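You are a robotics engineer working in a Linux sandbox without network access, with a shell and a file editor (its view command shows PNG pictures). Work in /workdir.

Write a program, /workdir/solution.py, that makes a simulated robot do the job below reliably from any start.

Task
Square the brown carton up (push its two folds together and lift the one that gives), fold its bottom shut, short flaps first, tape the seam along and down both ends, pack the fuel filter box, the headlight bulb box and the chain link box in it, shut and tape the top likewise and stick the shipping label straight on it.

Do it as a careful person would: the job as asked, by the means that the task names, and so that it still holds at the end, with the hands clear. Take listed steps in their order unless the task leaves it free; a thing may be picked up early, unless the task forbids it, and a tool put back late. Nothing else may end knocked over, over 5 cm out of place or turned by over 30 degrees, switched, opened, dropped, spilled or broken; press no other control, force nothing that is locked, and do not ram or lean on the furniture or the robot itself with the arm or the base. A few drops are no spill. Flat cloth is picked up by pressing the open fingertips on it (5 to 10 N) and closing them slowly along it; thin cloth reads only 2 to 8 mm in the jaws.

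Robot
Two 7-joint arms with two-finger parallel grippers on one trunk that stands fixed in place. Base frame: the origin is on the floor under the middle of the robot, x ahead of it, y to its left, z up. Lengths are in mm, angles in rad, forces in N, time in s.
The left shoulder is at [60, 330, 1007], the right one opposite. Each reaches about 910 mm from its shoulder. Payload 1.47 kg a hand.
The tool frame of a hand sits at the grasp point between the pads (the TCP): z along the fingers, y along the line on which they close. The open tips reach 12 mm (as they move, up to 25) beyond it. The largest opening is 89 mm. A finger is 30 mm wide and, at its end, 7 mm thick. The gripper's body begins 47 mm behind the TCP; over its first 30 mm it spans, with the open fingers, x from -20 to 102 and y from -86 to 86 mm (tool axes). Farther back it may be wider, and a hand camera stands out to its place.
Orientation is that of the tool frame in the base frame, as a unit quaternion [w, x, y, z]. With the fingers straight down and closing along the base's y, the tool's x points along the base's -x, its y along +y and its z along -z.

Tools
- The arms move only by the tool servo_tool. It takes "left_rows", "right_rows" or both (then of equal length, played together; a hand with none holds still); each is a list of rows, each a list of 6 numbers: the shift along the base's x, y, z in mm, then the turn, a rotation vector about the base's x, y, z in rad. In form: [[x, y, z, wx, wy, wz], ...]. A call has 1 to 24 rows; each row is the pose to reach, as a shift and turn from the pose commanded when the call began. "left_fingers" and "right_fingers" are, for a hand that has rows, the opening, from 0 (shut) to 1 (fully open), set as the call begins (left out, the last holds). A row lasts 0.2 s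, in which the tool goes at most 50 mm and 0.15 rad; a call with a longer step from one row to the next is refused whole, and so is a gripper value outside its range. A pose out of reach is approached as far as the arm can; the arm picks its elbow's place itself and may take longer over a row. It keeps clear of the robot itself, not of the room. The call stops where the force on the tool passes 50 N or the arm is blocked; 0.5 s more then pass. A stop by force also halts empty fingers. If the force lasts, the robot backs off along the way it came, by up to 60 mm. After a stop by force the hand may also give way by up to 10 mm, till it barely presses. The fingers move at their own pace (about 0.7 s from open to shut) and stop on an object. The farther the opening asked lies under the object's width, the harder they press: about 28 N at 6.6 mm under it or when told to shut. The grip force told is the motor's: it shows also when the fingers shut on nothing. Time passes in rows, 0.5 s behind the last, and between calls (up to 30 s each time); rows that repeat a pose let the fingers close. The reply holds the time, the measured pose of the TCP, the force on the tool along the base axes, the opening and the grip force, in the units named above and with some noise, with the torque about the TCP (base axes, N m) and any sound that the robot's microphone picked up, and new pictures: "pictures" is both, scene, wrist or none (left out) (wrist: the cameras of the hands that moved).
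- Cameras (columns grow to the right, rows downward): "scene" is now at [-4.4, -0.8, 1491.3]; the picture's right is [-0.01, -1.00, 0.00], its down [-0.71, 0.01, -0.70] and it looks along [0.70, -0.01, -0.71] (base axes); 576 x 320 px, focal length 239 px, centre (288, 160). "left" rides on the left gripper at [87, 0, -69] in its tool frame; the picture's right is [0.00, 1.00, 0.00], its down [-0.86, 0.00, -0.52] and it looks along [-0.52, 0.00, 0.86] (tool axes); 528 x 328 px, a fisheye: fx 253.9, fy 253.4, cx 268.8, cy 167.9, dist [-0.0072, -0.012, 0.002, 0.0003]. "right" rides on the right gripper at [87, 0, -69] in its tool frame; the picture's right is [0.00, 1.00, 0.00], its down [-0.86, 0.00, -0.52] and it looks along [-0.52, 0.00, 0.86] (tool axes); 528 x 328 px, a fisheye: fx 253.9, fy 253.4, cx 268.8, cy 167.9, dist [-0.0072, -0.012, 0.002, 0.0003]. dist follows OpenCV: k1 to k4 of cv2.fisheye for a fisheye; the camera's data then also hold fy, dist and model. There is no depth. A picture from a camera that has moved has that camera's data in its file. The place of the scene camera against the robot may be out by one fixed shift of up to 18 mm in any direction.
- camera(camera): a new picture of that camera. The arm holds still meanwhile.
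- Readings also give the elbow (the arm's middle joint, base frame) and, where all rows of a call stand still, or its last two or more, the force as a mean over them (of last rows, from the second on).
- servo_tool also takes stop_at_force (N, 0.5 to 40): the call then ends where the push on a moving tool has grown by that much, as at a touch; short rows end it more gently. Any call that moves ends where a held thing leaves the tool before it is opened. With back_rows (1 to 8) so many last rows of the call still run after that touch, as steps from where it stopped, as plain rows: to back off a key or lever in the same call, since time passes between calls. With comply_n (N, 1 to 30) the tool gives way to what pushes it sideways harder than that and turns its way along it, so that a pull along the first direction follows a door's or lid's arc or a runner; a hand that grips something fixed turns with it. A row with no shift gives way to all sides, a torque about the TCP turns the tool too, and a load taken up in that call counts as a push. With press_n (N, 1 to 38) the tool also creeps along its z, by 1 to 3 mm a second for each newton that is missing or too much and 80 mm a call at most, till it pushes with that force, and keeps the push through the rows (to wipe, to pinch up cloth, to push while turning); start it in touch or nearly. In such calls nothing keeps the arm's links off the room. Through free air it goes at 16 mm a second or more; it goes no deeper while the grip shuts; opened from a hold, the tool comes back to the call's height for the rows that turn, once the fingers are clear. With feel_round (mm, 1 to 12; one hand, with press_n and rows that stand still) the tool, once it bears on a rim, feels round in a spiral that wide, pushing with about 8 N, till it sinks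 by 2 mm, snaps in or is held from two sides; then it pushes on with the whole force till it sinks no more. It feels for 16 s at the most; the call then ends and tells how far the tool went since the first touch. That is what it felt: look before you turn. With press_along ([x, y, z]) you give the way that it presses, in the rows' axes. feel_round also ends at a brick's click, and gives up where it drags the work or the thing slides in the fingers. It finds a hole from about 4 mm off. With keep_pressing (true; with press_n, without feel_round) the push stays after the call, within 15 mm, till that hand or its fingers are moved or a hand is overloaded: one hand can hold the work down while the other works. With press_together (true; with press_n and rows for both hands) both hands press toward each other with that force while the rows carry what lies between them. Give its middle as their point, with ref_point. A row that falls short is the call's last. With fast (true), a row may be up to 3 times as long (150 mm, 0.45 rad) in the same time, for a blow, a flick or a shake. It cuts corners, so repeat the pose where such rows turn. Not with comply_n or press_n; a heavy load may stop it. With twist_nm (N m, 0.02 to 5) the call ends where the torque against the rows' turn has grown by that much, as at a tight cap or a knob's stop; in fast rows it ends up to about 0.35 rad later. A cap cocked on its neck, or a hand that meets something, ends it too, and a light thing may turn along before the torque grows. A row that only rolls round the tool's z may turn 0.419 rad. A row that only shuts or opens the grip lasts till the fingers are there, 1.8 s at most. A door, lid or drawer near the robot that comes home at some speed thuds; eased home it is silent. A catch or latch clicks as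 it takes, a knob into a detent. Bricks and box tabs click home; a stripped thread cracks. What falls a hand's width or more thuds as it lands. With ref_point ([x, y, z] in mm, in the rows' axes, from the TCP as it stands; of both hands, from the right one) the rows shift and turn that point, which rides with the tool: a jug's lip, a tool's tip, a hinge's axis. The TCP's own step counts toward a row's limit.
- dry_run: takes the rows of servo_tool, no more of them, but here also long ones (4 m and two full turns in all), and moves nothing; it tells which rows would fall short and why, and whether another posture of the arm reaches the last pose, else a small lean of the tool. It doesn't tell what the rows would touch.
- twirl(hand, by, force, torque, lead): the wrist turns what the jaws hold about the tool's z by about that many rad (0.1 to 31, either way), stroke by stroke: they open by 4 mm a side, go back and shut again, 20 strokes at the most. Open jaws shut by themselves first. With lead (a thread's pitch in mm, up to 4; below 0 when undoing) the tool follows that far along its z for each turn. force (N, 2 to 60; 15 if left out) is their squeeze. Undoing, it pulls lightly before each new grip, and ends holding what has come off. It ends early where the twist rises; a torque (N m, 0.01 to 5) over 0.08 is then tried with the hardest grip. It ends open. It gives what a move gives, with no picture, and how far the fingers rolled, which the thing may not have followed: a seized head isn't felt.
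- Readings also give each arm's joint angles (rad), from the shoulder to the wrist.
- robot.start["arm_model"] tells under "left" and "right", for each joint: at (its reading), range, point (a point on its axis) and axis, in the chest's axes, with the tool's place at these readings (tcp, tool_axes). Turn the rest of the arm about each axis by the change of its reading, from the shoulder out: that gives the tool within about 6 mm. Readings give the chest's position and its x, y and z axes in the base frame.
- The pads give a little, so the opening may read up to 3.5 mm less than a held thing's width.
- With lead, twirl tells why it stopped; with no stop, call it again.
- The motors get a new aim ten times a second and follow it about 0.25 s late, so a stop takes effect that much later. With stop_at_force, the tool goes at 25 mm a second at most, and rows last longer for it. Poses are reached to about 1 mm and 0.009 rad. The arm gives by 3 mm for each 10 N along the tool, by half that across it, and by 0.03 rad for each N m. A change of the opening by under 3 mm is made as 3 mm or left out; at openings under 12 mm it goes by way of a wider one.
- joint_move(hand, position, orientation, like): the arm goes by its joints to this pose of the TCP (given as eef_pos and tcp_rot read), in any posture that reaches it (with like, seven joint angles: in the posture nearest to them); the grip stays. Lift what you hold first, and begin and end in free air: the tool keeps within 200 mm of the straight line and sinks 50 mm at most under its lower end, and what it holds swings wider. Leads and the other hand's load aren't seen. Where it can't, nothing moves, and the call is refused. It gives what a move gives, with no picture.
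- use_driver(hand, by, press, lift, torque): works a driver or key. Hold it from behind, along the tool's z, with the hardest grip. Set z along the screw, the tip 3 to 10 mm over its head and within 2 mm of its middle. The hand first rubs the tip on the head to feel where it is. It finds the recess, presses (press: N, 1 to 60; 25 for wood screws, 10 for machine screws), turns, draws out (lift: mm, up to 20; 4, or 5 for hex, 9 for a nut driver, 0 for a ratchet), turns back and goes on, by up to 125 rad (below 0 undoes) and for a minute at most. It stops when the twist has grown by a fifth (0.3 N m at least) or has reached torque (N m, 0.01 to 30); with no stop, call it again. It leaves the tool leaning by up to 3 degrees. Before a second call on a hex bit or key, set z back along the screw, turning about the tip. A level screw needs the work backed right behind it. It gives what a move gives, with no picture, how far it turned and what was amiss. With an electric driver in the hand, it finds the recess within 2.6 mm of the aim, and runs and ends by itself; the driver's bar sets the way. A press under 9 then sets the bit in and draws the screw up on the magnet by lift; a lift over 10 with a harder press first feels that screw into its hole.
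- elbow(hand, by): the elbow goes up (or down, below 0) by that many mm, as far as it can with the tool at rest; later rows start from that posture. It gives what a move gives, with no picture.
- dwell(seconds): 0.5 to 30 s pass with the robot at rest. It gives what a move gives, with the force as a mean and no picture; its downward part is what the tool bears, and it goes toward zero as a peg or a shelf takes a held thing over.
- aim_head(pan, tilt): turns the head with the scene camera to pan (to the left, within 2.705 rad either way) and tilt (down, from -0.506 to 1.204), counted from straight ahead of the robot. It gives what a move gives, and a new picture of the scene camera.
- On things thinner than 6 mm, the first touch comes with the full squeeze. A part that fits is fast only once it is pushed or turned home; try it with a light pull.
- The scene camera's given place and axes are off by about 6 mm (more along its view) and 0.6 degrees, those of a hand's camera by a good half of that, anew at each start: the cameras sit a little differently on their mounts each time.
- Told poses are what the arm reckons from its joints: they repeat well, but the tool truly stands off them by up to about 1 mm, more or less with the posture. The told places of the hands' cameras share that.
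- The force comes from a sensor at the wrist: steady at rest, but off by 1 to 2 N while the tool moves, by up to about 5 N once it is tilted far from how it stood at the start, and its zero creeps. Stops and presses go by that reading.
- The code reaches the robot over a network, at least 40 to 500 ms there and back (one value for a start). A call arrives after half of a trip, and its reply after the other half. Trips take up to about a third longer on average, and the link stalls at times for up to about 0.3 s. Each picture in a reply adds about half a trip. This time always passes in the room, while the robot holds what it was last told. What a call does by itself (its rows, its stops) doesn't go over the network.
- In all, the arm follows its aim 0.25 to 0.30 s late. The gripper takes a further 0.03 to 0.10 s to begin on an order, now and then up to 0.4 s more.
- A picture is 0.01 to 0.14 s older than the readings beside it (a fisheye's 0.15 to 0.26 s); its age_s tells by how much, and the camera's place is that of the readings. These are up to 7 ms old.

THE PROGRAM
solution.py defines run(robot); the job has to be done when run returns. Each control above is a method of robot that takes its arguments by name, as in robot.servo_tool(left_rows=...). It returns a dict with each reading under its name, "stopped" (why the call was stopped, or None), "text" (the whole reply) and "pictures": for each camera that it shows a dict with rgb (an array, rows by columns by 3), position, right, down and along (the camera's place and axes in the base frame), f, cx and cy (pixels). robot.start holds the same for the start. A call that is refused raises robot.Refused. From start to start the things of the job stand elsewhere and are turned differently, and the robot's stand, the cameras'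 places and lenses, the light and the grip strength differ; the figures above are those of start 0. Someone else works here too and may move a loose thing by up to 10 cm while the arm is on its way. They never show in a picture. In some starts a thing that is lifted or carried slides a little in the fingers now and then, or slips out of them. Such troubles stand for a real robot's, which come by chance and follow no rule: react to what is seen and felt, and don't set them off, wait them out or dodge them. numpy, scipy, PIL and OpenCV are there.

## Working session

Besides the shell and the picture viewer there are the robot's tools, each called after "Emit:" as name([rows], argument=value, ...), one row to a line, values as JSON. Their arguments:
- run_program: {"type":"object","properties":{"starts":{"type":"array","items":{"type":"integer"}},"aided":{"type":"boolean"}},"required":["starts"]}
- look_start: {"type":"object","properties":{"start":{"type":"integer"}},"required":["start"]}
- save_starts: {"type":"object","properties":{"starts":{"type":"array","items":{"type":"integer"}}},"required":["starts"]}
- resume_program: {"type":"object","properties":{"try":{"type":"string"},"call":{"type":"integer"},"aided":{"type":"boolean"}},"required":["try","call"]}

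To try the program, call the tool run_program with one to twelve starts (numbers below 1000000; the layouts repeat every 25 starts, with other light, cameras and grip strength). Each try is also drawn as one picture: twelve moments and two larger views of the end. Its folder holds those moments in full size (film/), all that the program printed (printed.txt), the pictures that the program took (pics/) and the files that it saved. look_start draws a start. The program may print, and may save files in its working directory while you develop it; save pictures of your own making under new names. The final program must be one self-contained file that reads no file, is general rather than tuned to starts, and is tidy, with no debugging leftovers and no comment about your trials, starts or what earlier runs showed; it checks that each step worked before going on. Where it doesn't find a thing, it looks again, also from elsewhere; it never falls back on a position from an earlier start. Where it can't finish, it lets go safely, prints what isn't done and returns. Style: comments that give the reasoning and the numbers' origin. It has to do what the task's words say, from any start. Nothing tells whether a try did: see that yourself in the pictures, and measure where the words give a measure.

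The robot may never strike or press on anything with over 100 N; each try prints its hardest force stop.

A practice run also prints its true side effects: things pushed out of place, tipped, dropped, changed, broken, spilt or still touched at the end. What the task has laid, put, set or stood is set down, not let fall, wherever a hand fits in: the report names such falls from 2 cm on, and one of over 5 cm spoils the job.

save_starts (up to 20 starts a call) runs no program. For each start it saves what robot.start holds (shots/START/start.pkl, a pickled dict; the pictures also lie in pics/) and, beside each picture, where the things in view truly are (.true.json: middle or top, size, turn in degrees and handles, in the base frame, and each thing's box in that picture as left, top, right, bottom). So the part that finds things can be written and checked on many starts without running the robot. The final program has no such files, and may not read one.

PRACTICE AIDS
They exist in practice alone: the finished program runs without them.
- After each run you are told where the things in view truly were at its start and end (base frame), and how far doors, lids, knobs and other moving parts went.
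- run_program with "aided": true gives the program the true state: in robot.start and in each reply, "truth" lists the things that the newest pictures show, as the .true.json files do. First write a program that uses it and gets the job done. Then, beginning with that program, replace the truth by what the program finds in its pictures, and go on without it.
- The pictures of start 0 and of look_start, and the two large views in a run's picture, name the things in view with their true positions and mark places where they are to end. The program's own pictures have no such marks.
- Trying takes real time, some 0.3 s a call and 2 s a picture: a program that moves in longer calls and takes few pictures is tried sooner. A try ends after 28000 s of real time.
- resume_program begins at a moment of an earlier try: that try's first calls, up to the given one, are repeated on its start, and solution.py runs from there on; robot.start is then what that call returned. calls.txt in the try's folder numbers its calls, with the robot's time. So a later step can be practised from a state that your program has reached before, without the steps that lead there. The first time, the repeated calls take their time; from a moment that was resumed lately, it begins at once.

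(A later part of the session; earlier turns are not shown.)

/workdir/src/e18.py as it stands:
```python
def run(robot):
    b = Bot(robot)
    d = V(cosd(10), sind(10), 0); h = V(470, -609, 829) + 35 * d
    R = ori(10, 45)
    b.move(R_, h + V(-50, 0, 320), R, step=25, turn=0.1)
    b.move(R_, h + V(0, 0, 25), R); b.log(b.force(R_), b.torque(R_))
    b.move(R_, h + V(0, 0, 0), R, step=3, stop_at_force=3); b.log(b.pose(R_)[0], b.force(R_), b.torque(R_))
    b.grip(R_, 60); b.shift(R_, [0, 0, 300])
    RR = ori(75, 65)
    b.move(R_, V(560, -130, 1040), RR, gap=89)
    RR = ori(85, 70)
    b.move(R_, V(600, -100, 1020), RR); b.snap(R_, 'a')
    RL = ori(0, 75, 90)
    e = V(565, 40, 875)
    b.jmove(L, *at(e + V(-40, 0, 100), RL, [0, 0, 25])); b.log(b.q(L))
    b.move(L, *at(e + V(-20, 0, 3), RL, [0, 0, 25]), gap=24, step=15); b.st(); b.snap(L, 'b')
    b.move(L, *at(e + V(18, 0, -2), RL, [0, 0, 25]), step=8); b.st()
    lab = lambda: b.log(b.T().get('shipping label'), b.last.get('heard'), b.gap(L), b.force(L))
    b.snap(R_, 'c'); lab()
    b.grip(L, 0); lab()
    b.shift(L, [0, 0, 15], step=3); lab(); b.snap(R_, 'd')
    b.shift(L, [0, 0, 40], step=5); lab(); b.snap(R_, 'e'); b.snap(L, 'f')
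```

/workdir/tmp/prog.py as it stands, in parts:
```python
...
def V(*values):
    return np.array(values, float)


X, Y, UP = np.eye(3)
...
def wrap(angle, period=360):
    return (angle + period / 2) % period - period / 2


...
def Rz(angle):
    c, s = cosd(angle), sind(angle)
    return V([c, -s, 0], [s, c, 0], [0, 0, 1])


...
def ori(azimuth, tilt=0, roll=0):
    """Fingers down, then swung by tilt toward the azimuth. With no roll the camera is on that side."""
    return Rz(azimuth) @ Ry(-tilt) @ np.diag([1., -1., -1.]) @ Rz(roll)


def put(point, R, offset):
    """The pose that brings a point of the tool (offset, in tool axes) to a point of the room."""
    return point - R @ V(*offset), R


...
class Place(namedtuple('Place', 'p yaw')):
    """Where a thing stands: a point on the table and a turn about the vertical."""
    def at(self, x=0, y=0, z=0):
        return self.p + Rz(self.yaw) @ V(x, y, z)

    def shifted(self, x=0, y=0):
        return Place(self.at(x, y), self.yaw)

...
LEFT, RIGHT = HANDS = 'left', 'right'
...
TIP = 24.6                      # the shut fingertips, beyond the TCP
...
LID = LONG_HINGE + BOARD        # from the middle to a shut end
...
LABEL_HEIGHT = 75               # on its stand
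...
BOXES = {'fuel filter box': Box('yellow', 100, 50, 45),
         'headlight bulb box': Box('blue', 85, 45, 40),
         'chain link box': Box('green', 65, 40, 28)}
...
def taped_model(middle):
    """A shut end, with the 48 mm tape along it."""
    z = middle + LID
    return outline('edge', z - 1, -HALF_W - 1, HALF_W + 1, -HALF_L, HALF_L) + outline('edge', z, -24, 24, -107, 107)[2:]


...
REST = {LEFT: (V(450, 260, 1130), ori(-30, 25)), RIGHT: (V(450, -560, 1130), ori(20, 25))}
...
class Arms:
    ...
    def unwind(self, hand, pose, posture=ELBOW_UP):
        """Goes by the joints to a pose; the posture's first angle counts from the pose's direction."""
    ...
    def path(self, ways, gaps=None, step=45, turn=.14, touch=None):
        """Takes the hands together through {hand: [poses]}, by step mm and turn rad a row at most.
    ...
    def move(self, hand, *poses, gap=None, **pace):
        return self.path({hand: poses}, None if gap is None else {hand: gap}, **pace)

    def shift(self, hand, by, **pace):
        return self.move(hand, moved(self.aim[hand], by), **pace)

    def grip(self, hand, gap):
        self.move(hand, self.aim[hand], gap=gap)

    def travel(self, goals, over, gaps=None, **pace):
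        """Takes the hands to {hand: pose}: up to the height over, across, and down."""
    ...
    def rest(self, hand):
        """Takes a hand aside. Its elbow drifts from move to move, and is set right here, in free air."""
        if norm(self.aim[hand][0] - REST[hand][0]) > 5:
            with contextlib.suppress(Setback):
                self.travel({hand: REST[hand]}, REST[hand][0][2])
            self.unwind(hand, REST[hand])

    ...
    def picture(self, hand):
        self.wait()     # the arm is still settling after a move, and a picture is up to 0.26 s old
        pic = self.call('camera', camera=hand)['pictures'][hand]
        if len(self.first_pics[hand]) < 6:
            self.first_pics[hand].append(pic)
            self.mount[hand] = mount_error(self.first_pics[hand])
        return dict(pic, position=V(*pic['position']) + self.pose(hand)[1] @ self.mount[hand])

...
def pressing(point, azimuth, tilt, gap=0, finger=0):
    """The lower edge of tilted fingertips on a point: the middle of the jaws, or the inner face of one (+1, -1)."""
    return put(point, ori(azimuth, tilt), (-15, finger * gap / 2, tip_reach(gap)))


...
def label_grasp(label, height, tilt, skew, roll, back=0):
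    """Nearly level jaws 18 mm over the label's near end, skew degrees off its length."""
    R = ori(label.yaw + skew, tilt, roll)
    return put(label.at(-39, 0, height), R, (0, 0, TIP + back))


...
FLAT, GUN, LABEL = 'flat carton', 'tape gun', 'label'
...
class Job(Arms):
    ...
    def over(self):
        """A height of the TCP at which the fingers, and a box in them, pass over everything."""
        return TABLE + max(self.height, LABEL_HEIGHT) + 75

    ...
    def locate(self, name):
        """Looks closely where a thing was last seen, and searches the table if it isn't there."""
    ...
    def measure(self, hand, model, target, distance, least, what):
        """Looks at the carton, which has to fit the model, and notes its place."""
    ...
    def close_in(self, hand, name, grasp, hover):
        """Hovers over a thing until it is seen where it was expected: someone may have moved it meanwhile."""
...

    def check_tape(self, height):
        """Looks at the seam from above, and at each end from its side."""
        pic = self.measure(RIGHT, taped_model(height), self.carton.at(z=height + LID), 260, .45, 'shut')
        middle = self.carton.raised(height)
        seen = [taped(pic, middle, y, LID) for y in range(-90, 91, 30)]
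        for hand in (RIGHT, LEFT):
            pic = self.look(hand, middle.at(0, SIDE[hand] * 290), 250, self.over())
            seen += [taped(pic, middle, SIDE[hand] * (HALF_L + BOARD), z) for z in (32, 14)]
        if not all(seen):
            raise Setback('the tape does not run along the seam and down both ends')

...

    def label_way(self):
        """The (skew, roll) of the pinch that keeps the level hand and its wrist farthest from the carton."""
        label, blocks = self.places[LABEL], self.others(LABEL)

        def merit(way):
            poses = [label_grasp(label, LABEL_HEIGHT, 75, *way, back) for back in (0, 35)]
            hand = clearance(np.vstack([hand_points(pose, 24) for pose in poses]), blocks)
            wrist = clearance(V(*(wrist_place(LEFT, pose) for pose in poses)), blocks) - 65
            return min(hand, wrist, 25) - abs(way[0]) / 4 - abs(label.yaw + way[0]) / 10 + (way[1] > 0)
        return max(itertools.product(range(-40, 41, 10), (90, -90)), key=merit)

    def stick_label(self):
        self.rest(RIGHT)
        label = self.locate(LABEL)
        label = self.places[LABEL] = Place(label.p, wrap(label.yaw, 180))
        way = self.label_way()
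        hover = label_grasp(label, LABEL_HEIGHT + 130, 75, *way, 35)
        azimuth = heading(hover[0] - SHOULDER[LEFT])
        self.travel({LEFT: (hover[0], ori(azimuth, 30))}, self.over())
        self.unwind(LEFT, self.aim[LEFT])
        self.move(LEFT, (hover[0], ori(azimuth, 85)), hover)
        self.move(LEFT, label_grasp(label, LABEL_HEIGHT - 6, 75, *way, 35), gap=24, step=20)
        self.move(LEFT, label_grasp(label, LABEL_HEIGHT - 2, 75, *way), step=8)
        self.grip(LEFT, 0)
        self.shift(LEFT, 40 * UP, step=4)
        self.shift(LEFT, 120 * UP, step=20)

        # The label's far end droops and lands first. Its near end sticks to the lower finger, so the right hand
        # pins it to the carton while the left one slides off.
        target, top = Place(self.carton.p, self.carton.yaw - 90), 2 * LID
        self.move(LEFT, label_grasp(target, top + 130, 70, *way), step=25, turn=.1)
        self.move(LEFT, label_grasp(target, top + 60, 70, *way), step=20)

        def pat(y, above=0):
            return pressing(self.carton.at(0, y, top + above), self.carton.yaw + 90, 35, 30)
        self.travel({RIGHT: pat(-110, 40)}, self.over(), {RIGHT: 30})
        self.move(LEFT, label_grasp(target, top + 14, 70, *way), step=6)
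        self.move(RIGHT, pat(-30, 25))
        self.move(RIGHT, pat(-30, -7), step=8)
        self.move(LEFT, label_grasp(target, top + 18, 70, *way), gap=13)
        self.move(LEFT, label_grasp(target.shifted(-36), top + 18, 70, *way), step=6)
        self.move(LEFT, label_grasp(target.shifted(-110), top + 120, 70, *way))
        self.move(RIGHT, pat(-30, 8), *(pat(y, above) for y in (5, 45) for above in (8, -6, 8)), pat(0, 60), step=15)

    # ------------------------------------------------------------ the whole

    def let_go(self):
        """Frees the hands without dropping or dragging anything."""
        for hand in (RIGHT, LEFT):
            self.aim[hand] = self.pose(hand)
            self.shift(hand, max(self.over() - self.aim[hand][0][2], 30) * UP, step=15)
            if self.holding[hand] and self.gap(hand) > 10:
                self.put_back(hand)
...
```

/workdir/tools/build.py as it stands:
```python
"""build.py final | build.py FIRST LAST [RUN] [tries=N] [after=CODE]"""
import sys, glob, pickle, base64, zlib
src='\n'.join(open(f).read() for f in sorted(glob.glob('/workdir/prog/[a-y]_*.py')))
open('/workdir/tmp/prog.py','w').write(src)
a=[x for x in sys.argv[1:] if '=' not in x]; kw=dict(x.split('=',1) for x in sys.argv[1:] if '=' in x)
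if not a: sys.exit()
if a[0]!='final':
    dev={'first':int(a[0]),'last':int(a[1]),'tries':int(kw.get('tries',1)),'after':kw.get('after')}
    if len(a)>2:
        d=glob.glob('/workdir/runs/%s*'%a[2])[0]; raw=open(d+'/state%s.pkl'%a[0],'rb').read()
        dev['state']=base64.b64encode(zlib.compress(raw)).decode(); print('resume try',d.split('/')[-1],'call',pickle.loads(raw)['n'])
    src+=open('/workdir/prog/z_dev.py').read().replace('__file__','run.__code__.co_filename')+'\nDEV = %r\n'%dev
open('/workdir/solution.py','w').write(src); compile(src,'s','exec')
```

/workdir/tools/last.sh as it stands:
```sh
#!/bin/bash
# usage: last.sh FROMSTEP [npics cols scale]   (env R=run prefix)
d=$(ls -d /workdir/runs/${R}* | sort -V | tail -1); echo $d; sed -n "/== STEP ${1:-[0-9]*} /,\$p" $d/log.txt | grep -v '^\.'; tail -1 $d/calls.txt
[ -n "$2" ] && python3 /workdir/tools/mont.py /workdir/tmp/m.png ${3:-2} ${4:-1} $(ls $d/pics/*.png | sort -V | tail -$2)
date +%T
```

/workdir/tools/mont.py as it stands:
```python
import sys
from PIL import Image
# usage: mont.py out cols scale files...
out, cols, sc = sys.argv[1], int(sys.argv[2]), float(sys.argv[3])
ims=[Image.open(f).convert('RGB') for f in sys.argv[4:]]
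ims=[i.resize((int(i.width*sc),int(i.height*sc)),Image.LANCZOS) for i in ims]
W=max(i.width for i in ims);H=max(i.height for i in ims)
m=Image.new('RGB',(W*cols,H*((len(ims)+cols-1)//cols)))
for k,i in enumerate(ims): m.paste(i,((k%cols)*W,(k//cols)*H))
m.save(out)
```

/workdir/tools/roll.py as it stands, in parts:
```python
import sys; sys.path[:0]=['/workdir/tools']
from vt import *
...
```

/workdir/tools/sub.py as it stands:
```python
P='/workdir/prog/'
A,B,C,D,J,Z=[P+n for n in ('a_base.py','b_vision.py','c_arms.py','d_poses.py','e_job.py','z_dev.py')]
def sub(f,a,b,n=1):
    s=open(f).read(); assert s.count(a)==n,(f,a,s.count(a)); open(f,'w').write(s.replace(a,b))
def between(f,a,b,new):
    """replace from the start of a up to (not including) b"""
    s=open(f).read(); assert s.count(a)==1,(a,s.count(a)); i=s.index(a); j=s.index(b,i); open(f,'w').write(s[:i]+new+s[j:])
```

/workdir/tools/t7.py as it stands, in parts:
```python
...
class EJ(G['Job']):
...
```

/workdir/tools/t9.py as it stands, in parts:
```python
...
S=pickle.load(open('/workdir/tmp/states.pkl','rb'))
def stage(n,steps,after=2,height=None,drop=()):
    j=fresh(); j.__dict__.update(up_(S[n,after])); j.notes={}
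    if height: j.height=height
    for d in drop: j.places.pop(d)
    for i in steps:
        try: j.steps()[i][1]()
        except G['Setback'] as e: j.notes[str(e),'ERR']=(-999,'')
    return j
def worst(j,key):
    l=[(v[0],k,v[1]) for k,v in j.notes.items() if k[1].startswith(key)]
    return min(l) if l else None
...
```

```bash
cd /workdir && cp prog/e_job.py tmp/e_job_v1.py && cat > tmp/ed.py <<'E'
import sys; sys.path.insert(0,'/workdir/tools')
from sub import *
between(J,"        hover = label_grasp(label, LABEL_HEIGHT + 130, 75, *way, 35)","        self.move(LEFT, label_grasp(label, LABEL_HEIGHT - 6","""        self.travel({LEFT: label_grasp(label, 250, 20, *way)}, self.over())
        self.unwind(LEFT, self.aim[LEFT])
        self.move(LEFT, label_grasp(label, LABEL_HEIGHT + 100, 75, *way, 35))
""")
sub(J,"        self.move(LEFT, label_grasp(target, top + 130, 70, *way), step=25, turn=.1)\n","        self.move(LEFT, label_grasp(label, 260, 15, *way), label_grasp(target, 260, 15, *way), label_grasp(target, top + 130, 70, *way), step=25, turn=.1)\n")
E
python3 tmp/ed.py; python3 tools/build.py; cat > tools/t10.py <<'E'
from t9 import *
roll=int(sys.argv[1])
for n in (0,1,3,4,5,6,7,8,9,10,11,19,21,22,23):
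    s=S[n,2]; print(n,s['places'][LABEL][1][:2].round(),round(wrap(s['places'][LABEL][2],180)),end=' ')
    for skew in (-15,0,15):
        EJ.label_way=lambda s:(skew,roll)
        j=stage(n,(11,),height=2*LID,drop=BOXES)
        e,m,l=worst(j,'ERR'),worst(j,'lJ'),worst(j,'llink')
        print('|',skew,'ERR' if e else '',m and '%s %.2f @%s'%(m[1][1],m[0],m[1][0][-2:]) or '',l and 'link %.0f'%l[0] or '',end='')
    print()
E
cd tools; python3 t10.py -90; python3 t10.py 90; grep -n "label_grasp(" ../tmp/prog.py | cut -c1-110
```

```text
0 [673.  78.] -1 | -15 ERR lJ7 0.05 @07 | 0  lJ7 0.05 @07 | 15  lJ7 0.05 @07 
1 [655.  67.] 12 | -15  lJ7 0.05 @07 | 0  lJ7 0.05 @07 | 15  lJ7 0.05 @07 link 2
3 [719. 104.] 2 | -15  lJ7 0.05 @07 | 0  lJ7 0.05 @07 | 15  lJ7 0.05 @07 
4 [646.  83.] 19 | -15  lJ7 0.05 @07 | 0  lJ7 0.05 @07 | 15  lJ7 0.05 @07 link -14
5 [651. 123.] -20 | -15   | 0   | 15  lJ7 0.05 @07 
6 [597.  61.] -8 | -15   | 0  lJ7 0.05 @07 | 15  lJ7 0.05 @07 
7 [722. -60.] 0 | -15 ERR lJ7 0.05 @07 link 11| 0 ERR lJ7 0.05 @07 link -23| 15 ERR lJ7 0.05 @08 link -29
8 [617.  -7.] 7 | -15 ERR lJ7 0.05 @07 | 0  lJ7 0.05 @07 | 15  lJ7 0.05 @07 link -13
9 [590.  61.] -22 | -15   | 0   | 15  lJ7 0.05 @07 
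10 [668. -39.] 3 | -15  lJ7 0.05 @07 | 0  lJ7 0.05 @07 link -15| 15  lJ7 0.05 @07 link -23
11 [722. -10.] 0 | -15  lJ7 0.05 @07 | 0  lJ7 0.05 @07 link 11| 15 ERR lJ7 0.05 @07 link -23
19 [536. -18.] -6 | -15  lJ7 0.05 @07 | 0  lJ7 0.05 @07 | 15  lJ7 0.05 @07 
21 [571.  60.] 35 | -15  lJ7 0.05 @07 | 0  lJ7 0.05 @05 link -21| 15  lJ7 0.05 @05 link -23
22 [556. -19.] -8 | -15  lJ7 0.05 @07 | 0  lJ7 0.05 @07 | 15  lJ7 0.05 @07 
23 [671. 113.] -5 | -15   | 0  lJ7 0.05 @07 | 15  lJ7 0.05 @07 
0 [673.  78.] -1 | -15  lJ7 0.05 @27 | 0  lJ7 0.05 @18 | 15  lJ7 0.05 @27 
1 [655.  67.] 12 | -15  lJ7 0.05 @27 | 0  lJ7 0.05 @18 | 15  lJ7 0.05 @17 link 2
3 [719. 104.] 2 | -15  lJ7 0.05 @17 | 0  lJ7 0.05 @18 | 15  lJ7 0.05 @27 
4 [646.  83.] 19 | -15  lJ7 0.05 @17 | 0  lJ7 0.05 @27 | 15  lJ7 0.05 @17 link -14
5 [651. 123.] -20 | -15  lJ7 0.05 @07 | 0  lJ7 0.05 @18 | 15  lJ7 0.05 @17 
6 [597.  61.] -8 | -15  lJ7 0.05 @17 | 0  lJ7 0.05 @27 | 15  lJ7 0.05 @17 
7 [722. -60.] 0 | -15 ERR lJ7 0.05 @27 link 11| 0 ERR lJ7 0.05 @18 link -23| 15 ERR lJ4 0.05 @07 link -32
8 [617.  -7.] 7 | -15  lJ7 0.05 @27 | 0  lJ7 0.05 @18 | 15  lJ7 0.05 @17 link -13
9 [590.  61.] -22 | -15  lJ7 0.05 @17 | 0  lJ7 0.05 @17 | 15  lJ7 0.05 @17 
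10 [668. -39.] 3 | -15  lJ7 0.05 @17 | 0  lJ7 0.05 @27 link -15| 15  lJ7 0.05 @17 link -23
11 [722. -10.] 0 | -15  lJ7 0.05 @27 | 0  lJ7 0.05 @18 link 11| 15 ERR lJ7 0.05 @17 link -23
19 [536. -18.] -6 | -15  lJ7 0.05 @18 | 0  lJ7 0.05 @17 | 15  lJ7 0.05 @27 
21 [571.  60.] 35 | -15  lJ7 0.05 @17 | 0  lJ7 0.05 @17 link -21| 15  lJ7 0.05 @17 link -23
22 [556. -19.] -8 | -15  lJ7 0.05 @18 | 0  lJ7 0.05 @17 | 15  lJ7 0.05 @17 
23 [671. 113.] -5 | -15  lJ7 0.05 @27 | 0  lJ7 0.05 @27 | 15  lJ7 0.05 @17 
696:def label_grasp(label, height, tilt, skew, roll, back=0):
1194:            poses = [label_grasp(label, LABEL_HEIGHT, 75, *way, back) for back in (0, 35)]
1205:        self.travel({LEFT: label_grasp(label, 250, 20, *way)}, self.over())
1207:        self.move(LEFT, label_grasp(label, LABEL_HEIGHT + 100, 75, *way, 35))
1208:        self.move(LEFT, label_grasp(label, LABEL_HEIGHT - 6, 75, *way, 35), gap=24, step=20)
1209:        self.move(LEFT, label_grasp(label, LABEL_HEIGHT - 2, 75, *way), step=8)
1217:        self.move(LEFT, label_grasp(label, 260, 15, *way), label_grasp(target, 260, 15, *way), label_gras
1218:        self.move(LEFT, label_grasp(target, top + 60, 70, *way), step=20)
1223:        self.move(LEFT, label_grasp(target, top + 14, 70, *way), step=6)
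1226:        self.move(LEFT, label_grasp(target, top + 18, 70, *way), gap=13)
1227:        self.move(LEFT, label_grasp(target.shifted(-36), top + 18, 70, *way), step=6)
1228:        self.move(LEFT, label_grasp(target.shifted(-110), top + 120, 70, *way))
```

```bash
cd /workdir && cp tmp/e_job_v1.py prog/e_job.py && sed -i 's/, 75, \*way/, 62, *way/' prog/e_job.py && python3 tools/build.py && cd tools && sed -i 's/for skew in (-15,0,15)/for skew in (-10,0,10)/' t10.py && python3 t10.py -90;  grep -n "label_grasp(\|ori(azimuth, 85" ../tmp/prog.py | cut -c1-110; grep -n "LABEL\|label" ../src/e18.py | head -30
```

```text
0 [673.  78.] -1 | -10  lJ7 0.05 @19 | 0  lJ7 0.13 @19 | 10  lJ7 0.27 @19 
1 [655.  67.] 12 | -10  lJ7 0.10 @19 | 0  lJ7 0.24 @19 | 10   link 11
3 [719. 104.] 2 | -10  lJ2 0.28 @29 | 0   | 10   
4 [646.  83.] 19 | -10  lJ7 0.15 @19 | 0  lJ7 0.28 @19 | 10  lJ6 0.25 @09 link 5
5 [651. 123.] -20 | -10  lJ7 0.14 @19 | 0   | 10   
6 [597.  61.] -8 | -10  lJ6 0.09 @30 | 0   | 10   
7 [722. -60.] 0 | -10   | 0   | 10 ERR lJ5 0.05 @19 
8 [617.  -7.] 7 | -10  lJ7 0.05 @19 | 0  lJ7 0.19 @19 | 10   
9 [590.  61.] -22 | -10  lJ6 0.05 @30 | 0  lJ6 0.11 @30 | 10   
10 [668. -39.] 3 | -10   | 0   | 10   
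11 [722. -10.] 0 | -10   | 0   | 10   
19 [536. -18.] -6 | -10   | 0   | 10   
21 [571.  60.] 35 | -10  lJ6 0.22 @09 | 0  lJ6 0.05 @09 | 10  lJ6 0.05 @09 
22 [556. -19.] -8 | -10  lJ7 0.27 @19 | 0   | 10   
23 [671. 113.] -5 | -10  lJ7 0.21 @19 | 0   | 10   
696:def label_grasp(label, height, tilt, skew, roll, back=0):
1194:            poses = [label_grasp(label, LABEL_HEIGHT, 62, *way, back) for back in (0, 35)]
1205:        hover = label_grasp(label, LABEL_HEIGHT + 130, 62, *way, 35)
1209:        self.move(LEFT, (hover[0], ori(azimuth, 85)), hover)
1210:        self.move(LEFT, label_grasp(label, LABEL_HEIGHT - 6, 62, *way, 35), gap=24, step=20)
1211:        self.move(LEFT, label_grasp(label, LABEL_HEIGHT - 2, 62, *way), step=8)
1219:        self.move(LEFT, label_grasp(target, top + 130, 70, *way), step=25, turn=.1)
1220:        self.move(LEFT, label_grasp(target, top + 60, 70, *way), step=20)
1225:        self.move(LEFT, label_grasp(target, top + 14, 70, *way), step=6)
1228:        self.move(LEFT, label_grasp(target, top + 18, 70, *way), gap=13)
1229:        self.move(LEFT, label_grasp(target.shifted(-36), top + 18, 70, *way), step=6)
1230:        self.move(LEFT, label_grasp(target.shifted(-110), top + 120, 70, *way))
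18:    lab = lambda: b.log(b.T().get('shipping label'), b.last.get('heard'), b.gap(L), b.force(L))
```

```bash
cd /workdir && cat > tmp/ed.py <<'E'
import sys; sys.path.insert(0,'/workdir/tools')
from sub import *
between(J,"    def label_way(self):","    # ------------------------------------------------------------ the whole",'''    def stick_label(self):
        self.measure_taped(LID)
        self.rest(RIGHT)
        label = self.locate(LABEL)
        self.places[LABEL] = Place(label.p, wrap(label.yaw, 180))
        skew = min(15 - self.places[LABEL].yaw, 0)      # pointing farther left, the wrist would be over the carton
        self.travel({LEFT: (LEVEL[0], REST[LEFT][1])}, self.over())
        self.unwind(LEFT, self.aim[LEFT])
        self.move(LEFT, (LEVEL[0], LEVEL[1] @ Rz(90)), LEVEL)
        self.close_in(LEFT, LABEL, lambda: label_grasp(self.places[LABEL], LABEL_HEIGHT, 62, skew, 35), 90)
        label = self.places[LABEL]
        self.move(LEFT, label_grasp(label.shifted(-35), LABEL_HEIGHT - 6, 62, skew), gap=30, step=20)
        self.move(LEFT, label_grasp(label, LABEL_HEIGHT - 4, 62, skew), step=8)
        self.grip(LEFT, 0)
        self.move(LEFT, label_grasp(label, LABEL_HEIGHT + 40, 75, skew), step=4)
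        self.shift(LEFT, 100 * UP, step=20)
        self.picture(LEFT)

        # The label's far end droops and lands first. Its near end sticks to the lower finger, so the right hand
        # pins it to the carton while the left one slides off.
        target, top = Place(self.carton.p, self.carton.yaw - 90), 2 * LID
        self.move(LEFT, LEVEL, label_grasp(target, top + 110, 70, skew), step=25, turn=.1)
        self.move(LEFT, label_grasp(target, top + 70, 70, skew), step=20)

        def pat(y, above=0):
            return pressing(self.carton.at(0, y, top + above), self.carton.yaw + 90, 35, 30)
        self.travel({RIGHT: pat(-110, 40)}, self.over(), {RIGHT: 30})
        self.picture(RIGHT)
        self.move(LEFT, label_grasp(target, top + 14, 70, skew), step=6)
        self.move(RIGHT, pat(-30, 25))
        self.move(RIGHT, pat(-30, -7), step=8)
        self.move(LEFT, label_grasp(target, top + 18, 70, skew), gap=13)
        self.move(LEFT, label_grasp(target.shifted(-36), top + 18, 70, skew), step=6)
        self.move(LEFT, label_grasp(target.shifted(-110), top + 120, 70, skew))
        self.move(RIGHT, pat(-30, 8), *(pat(y, above) for y in (5, 45) for above in (8, -6, 8)), pat(0, 60), step=15)
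        self.move(RIGHT, pat(-60, 100))
        self.picture(RIGHT)

''')
sub(J,'''    def check_tape(self, height):
        """Looks at the seam from above, and at each end from its side."""
        pic = self.measure(RIGHT, taped_model(height), self.carton.at(z=height + LID), 260, .45, 'shut')
''','''    def measure_taped(self, height):
        self.rest(LEFT)
        return self.measure(RIGHT, taped_model(height), self.carton.at(z=height + LID), 260, .45, 'shut')

    def check_tape(self, height):
        """Looks at the seam from above, and at each end from its side."""
        pic = self.measure_taped(height)
''')
sub(D,'''def label_grasp(''','''# The left hand lies down here, close in and in the plane of its arm, so that its wrist always bends the same way.
LEVEL = V(520, 130, 1010), ori(-24, 85, -90)


def label_grasp(''')
E
python3 tmp/ed.py; python3 tools/build.py; cat > tools/t10.py <<'E'
from t9 import *
for n in range(25):
    s=S[n,2]; print(n,s['places'][LABEL][1][:2].round(),round(wrap(s['places'][LABEL][2],180)),end=' ')
    j=stage(n,(11,),height=2*LID,drop=BOXES)
    print('; '.join('%s %s %.2g %s'%(k[0][-4:],k[1],*v) for k,v in j.notes.items()))
E
cd tools; python3 t10.py; grep -n "LEVEL" ../tmp/prog.py | cut -c1-100
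```

```text
0 [673.  78.] -1 697:LEVEL = V(520, 130, 1010), ori(-24, 85, -90)
1203:        self.travel({LEFT: (LEVEL[0], REST[LEFT][1])}, self.over())
1205:        self.move(LEFT, (LEVEL[0], LEVEL[1] @ Rz(90)), LEVEL)
1218:        self.move(LEFT, LEVEL, label_grasp(target, top + 110, 70, skew), step=25, turn=.1)Traceback (most recent call last):
  File "/workdir/tools/t10.py", line 4, in <module>
    j=stage(n,(11,),height=2*LID,drop=BOXES)
  File "/workdir/tools/t9.py", line 25, in stage
    try: j.steps()[i][1]()
         ~~~~~~~~~~~~~~~^^
  File "<string>", line 1208, in stick_label
TypeError: label_grasp() missing 1 required positional argument: 'roll'
```

```bash
cd /workdir && cat > tmp/ed.py <<'E'
import sys; sys.path.insert(0,'/workdir/tools')
from sub import *
s=open(D).read(); i=s.index('def label_grasp(')
open(D,'w').write(s[:i]+'''def label_grasp(label, height, tilt, skew):
    """Jaws one above the other, 18 mm over the label's near end and skew degrees off its length."""
    return put(label.at(-39, 0, height), ori(label.yaw + skew, tilt, -90), (0, 0, TIP))
''')
sub(J,"label_grasp(self.places[LABEL], LABEL_HEIGHT, 62, skew, 35)","label_grasp(self.places[LABEL].shifted(-35), LABEL_HEIGHT, 62, skew)")
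E
python3 tmp/ed.py; python3 tools/build.py;cd tools; python3 t10.py; grep -n "LEVEL" ../tmp/prog.py | cut -c1-100
```

```text
0 [673.  78.] -1 1228 lJ6 0.19 
1 [655.  67.] 12 1227 lJ6 0.29 ; 1228 lJ6 0.19 
2 [622.  40.] 0 1228 lJ6 0.22 
3 [719. 104.] 2 1228 lJ6 0.2 
4 [646.  83.] 19 1216 lJ6 0.28 ; 1217 lJ6 0.28 ; 1223 lJ6 0.28 ; 1226 lJ6 0.28 ; 1227 lJ6 0.23 ; 1228 lJ6 0.11 
5 [651. 123.] -20 1228 lJ6 0.29 
6 [597.  61.] -8 1228 lJ6 0.27 
7 [722. -60.] 0 1216 lJ6 0.28 ; 1217 lJ6 0.28 ; 1223 lJ6 0.28 ; 1226 lJ6 0.28 ; 1227 lJ6 0.22 ; 1228 lJ6 0.093 
8 [617.  -7.] 7 1228 lJ6 0.2 
9 [590.  61.] -22 1228 lJ6 0.24 
10 [668. -39.] 3 1227 lJ6 0.25 ; 1228 lJ6 0.15 
11 [722. -10.] 0 1216 lJ6 0.29 ; 1217 lJ6 0.29 ; 1223 lJ6 0.29 ; 1226 lJ6 0.3 ; 1227 lJ6 0.23 ; 1228 lJ6 0.11 
12 [669. -40.] -8 1228 lJ6 0.23 
13 [622.  40.] 0 1228 lJ6 0.22 
14 [722.  40.] 0 1228 lJ6 0.18 
15 [647.  45.] 0 1228 lJ6 0.22 
16 [672. -10.] 0 1227 lJ6 0.29 ; 1228 lJ6 0.18 
17 [672. -10.] 0 1228 lJ6 0.23 
18 [622.  90.] 0 1228 lJ6 0.23 
19 [536. -18.] -6 
20 [672.  40.] 0 1228 lJ6 0.22 
21 [571.  60.] 35 1216 lJ6 0.065 ; 1217 lJ6 0.073 ; 1223 lJ6 0.083 ; 1226 lJ6 0.1 ; 1227 lJ6 0.05 ; 1228 lJ6 0.05 
22 [556. -19.] -8 
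23 [671. 113.] -5 1228 lJ6 0.25 
24 [558.  -2.] 3 
697:LEVEL = V(520, 130, 1010), ori(-24, 85, -90)
1201:        self.travel({LEFT: (LEVEL[0], REST[LEFT][1])}, self.over())
1203:        self.move(LEFT, (LEVEL[0], LEVEL[1] @ Rz(90)), LEVEL)
1216:        self.move(LEFT, LEVEL, label_grasp(target, top + 110, 70, skew), step=25, turn=.1)
```

```bash
cd /workdir && cat > tmp/ed.py <<'E'
import sys; sys.path.insert(0,'/workdir/tools')
from sub import *
sub(J,"skew = min(15 - self","skew = min(22 - self")
sub(J,"label_grasp(target.shifted(-110), top + 120, 70, skew))","label_grasp(target.shifted(-70), top + 80, 70, skew + 20), LEVEL)")
E
python3 tmp/ed.py; python3 tools/build.py;cd tools; python3 t10.py | grep lJ; cd ..; python3 tools/build.py 11 11 050
```

```text
1 [655.  67.] 12 1227 lJ6 0.29 
4 [646.  83.] 19 1227 lJ6 0.27 
7 [722. -60.] 0 1216 lJ6 0.28 ; 1217 lJ6 0.28 ; 1223 lJ6 0.28 ; 1226 lJ6 0.28 ; 1227 lJ6 0.22 ; 1228 lJ6 0.28 
10 [668. -39.] 3 1227 lJ6 0.25 
11 [722. -10.] 0 1216 lJ6 0.29 ; 1217 lJ6 0.29 ; 1223 lJ6 0.29 ; 1226 lJ6 0.3 ; 1227 lJ6 0.23 ; 1228 lJ6 0.3 
16 [672. -10.] 0 1227 lJ6 0.29 
21 [571.  60.] 35 1216 lJ6 0.16 ; 1217 lJ6 0.17 ; 1223 lJ6 0.18 ; 1226 lJ6 0.18 ; 1227 lJ6 0.13 ; 1228 lJ6 0.19 
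resume try 050_start2 call 370
```

Emit:
resume_program(try="050_start2", call=370, aided=true)

```text
start 2: the program ran to its end; ended at 872 s after 41 calls; force stops 0; side effects: none; picture: runs/051_start2/film.png
truly, at the start (base frame, mm): brown carton middle [550.0, -185.0, 802.0], turned -90.0 degrees; fuel filter box middle [477.0, 179.0, 822.0], turned -147.0 degrees; brown carton inside top [508.0, -185.0, 878.0], turned -90.0 degrees; headlight bulb box middle [433.0, 63.0, 820.0], turned -59.0 degrees; chain link box middle [627.0, 164.0, 814.0], turned -51.0 degrees; shipping label middle [622.0, 40.0, 875.0], turned -90.0 degrees; brown carton left bottom flap middle [468.0, -155.0, 808.0], turned to 0.0 degrees (shut 90.0, open 0.0); brown carton front bottom flap middle [464.0, -185.0, 802.0], turned to 0.0 degrees (shut 90.0, open 0.0); brown carton back bottom flap middle [464.0, -335.0, 811.0], turned to 0.0 degrees (shut 90.0, open 0.0); brown carton left wall middle [550.0, -155.0, 808.0], turned to 2.0 degrees (shut 90.0, open 0.0); brown carton back wall middle [550.0, -335.0, 811.0], turned to 178.0 degrees (shut 90.0, open 0.0); brown carton left top flap middle [632.0, -155.0, 808.0], turned to 0.0 degrees (shut 90.0, open 0.0); label stand middle [640.0, 40.0, 837.0], turned -90.0 degrees; brown carton front top flap middle [636.0, -185.0, 802.0], turned to 0.0 degrees (shut 90.0, open 0.0); brown carton back top flap middle [636.0, -335.0, 811.0], turned to 0.0 degrees (shut 90.0, open 0.0)
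truly, at the end (base frame, mm): brown carton middle [588.0, -176.0, 850.0], turned -89.0 degrees; shipping label middle [512.0, -177.0, 900.0], turned -178.0 degrees; brown carton right top flap middle [511.0, -249.0, 894.0], turned to 89.7 degrees (shut 90.0, open 0.0); brown carton back top flap middle [473.0, -184.0, 898.0], turned to 90.0 degrees (shut 90.0, open 0.0); brown carton front top flap middle [550.0, -176.0, 898.0], turned to 90.0 degrees (shut 90.0, open 0.0); brown carton right wall middle [513.0, -287.0, 850.0], turned to 87.6 degrees (shut 90.0, open 0.0); brown carton left top flap middle [511.0, -112.0, 894.0], turned to 89.7 degrees (shut 90.0, open 0.0); brown carton back wall middle [434.0, -185.0, 850.0], turned to 92.4 degrees (shut 90.0, open 0.0); label stand middle [640.0, 40.0, 837.0], turned -90.0 degrees; brown carton left wall middle [508.0, -74.0, 850.0], turned to 87.6 degrees (shut 90.0, open 0.0); brown carton left bottom flap middle [511.0, -112.0, 805.0], turned to 89.7 degrees (shut 90.0, open 0.0); red tape gun middle [561.0, -577.0, 829.0], turned 9.0 degrees
truly, parts that move: brown carton left bottom flap turns from 90 (shut) to 0 (open) degrees: 0 at the start, 0 to 89.7 on the way, 89.7 at the end; brown carton front bottom flap turns from 90 (shut) to 0 (open) degrees: 0 at the start, 0 to 0 on the way, 0 at the end; brown carton back bottom flap turns from 90 (shut) to 0 (open) degrees: 0 at the start, 0 to 0 on the way, 0 at the end; brown carton left wall turns from 90 (shut) to 0 (open) degrees: 2 at the start, 2 to 87.7 on the way, 87.6 at the end; brown carton back wall turns from 90 (shut) to 0 (open) degrees: 178 at the start, 92.3 to 178 on the way, 92.4 at the end; brown carton left top flap turns from 90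 (shut) to 0 (open) degrees: 0 at the start, 0 to 90 on the way, 89.7 at the end; brown carton front top flap turns from 90 (shut) to 0 (open) degrees: 0 at the start, 0 to 90.3 on the way, 90 at the end; brown carton back top flap turns from 90 (shut) to 0 (open) degrees: 0 at the start, 0 to 90.3 on the way, 90 at the end
```

```bash
cd /workdir && tools/last.sh 11 4 2 1.2 | cut -c1-160
```

```text
/workdir/runs/051_start2
== STEP 11 stick the label on call 370 794s
 # match carton 0.63 511.4,-180.7 2.4 moved 0.0,0.0
 # match label 0.88 622.5,41.0 0.0 moved -6.5,0.0
 386 stick_label:1203   L[520,130,1010|F 0.0,0.1,0.6|g89] !q 0.6,0.2,-0.2,2.8,-0.0,-1.3,1.6   
 # match label 0.88 622.0,40.0 0.0 moved -0.5,-1.0
 390 stick_label:1206   L[527,40,880|F -0.2,0.4,-0.1|g30]   
 391 stick_label:1207   L[562,40,882|F -0.1,0.1,0.1|g30]   
 392 stick_label:1208 grip  L[563,40,893|F -2.4,3.4,16.3|g2]   
 393 stick_label:1209   L[559,40,921|F 0.0,0.2,-0.2|g0]   
 394 stick_label:1210   L[559,40,1021|F 0.1,0.1,0.0|g0]   
 397 stick_label:1216   L[509,-118,1021|F 0.2,0.0,-0.3|g0]   
 398 stick_label:1217   L[509,-118,981|F -0.2,-0.2,0.4|g0]   
 402 stick_label:1223   L[510,-117,925|F 0.1,0.9,0.4|g0]   
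 403 stick_label:1224   R[512,-214,957|F -0.3,-0.4,0.1|g30] btf90 ftf90 lbf90 ltf90 lw88 rtf90 C 588,-176,850 y-89 t90  
 404 stick_label:1225   R[513,-214,929|F -2.6,-1.2,8.6|g30]   
 405 stick_label:1226   L[509,-119,929|F 0.1,0.0,-0.1|g13] r[F -2,-1,8]   
 406 stick_label:1227   L[508,-82,929|F -0.2,-0.6,-0.1|g13] r[F -2,-1,9]   
 407 stick_label:1228   L[521,130,1010|F -0.1,0.0,0.0|g13] r[F -2,-1,8]   
 408 stick_label:1229   R[511,-183,992|F -0.3,-0.4,0.0|g30]   
 409 stick_label:1230   R[515,-244,1032|F -0.2,-0.6,0.0|g30]   
411 871.7 s camera
04:30:59
```

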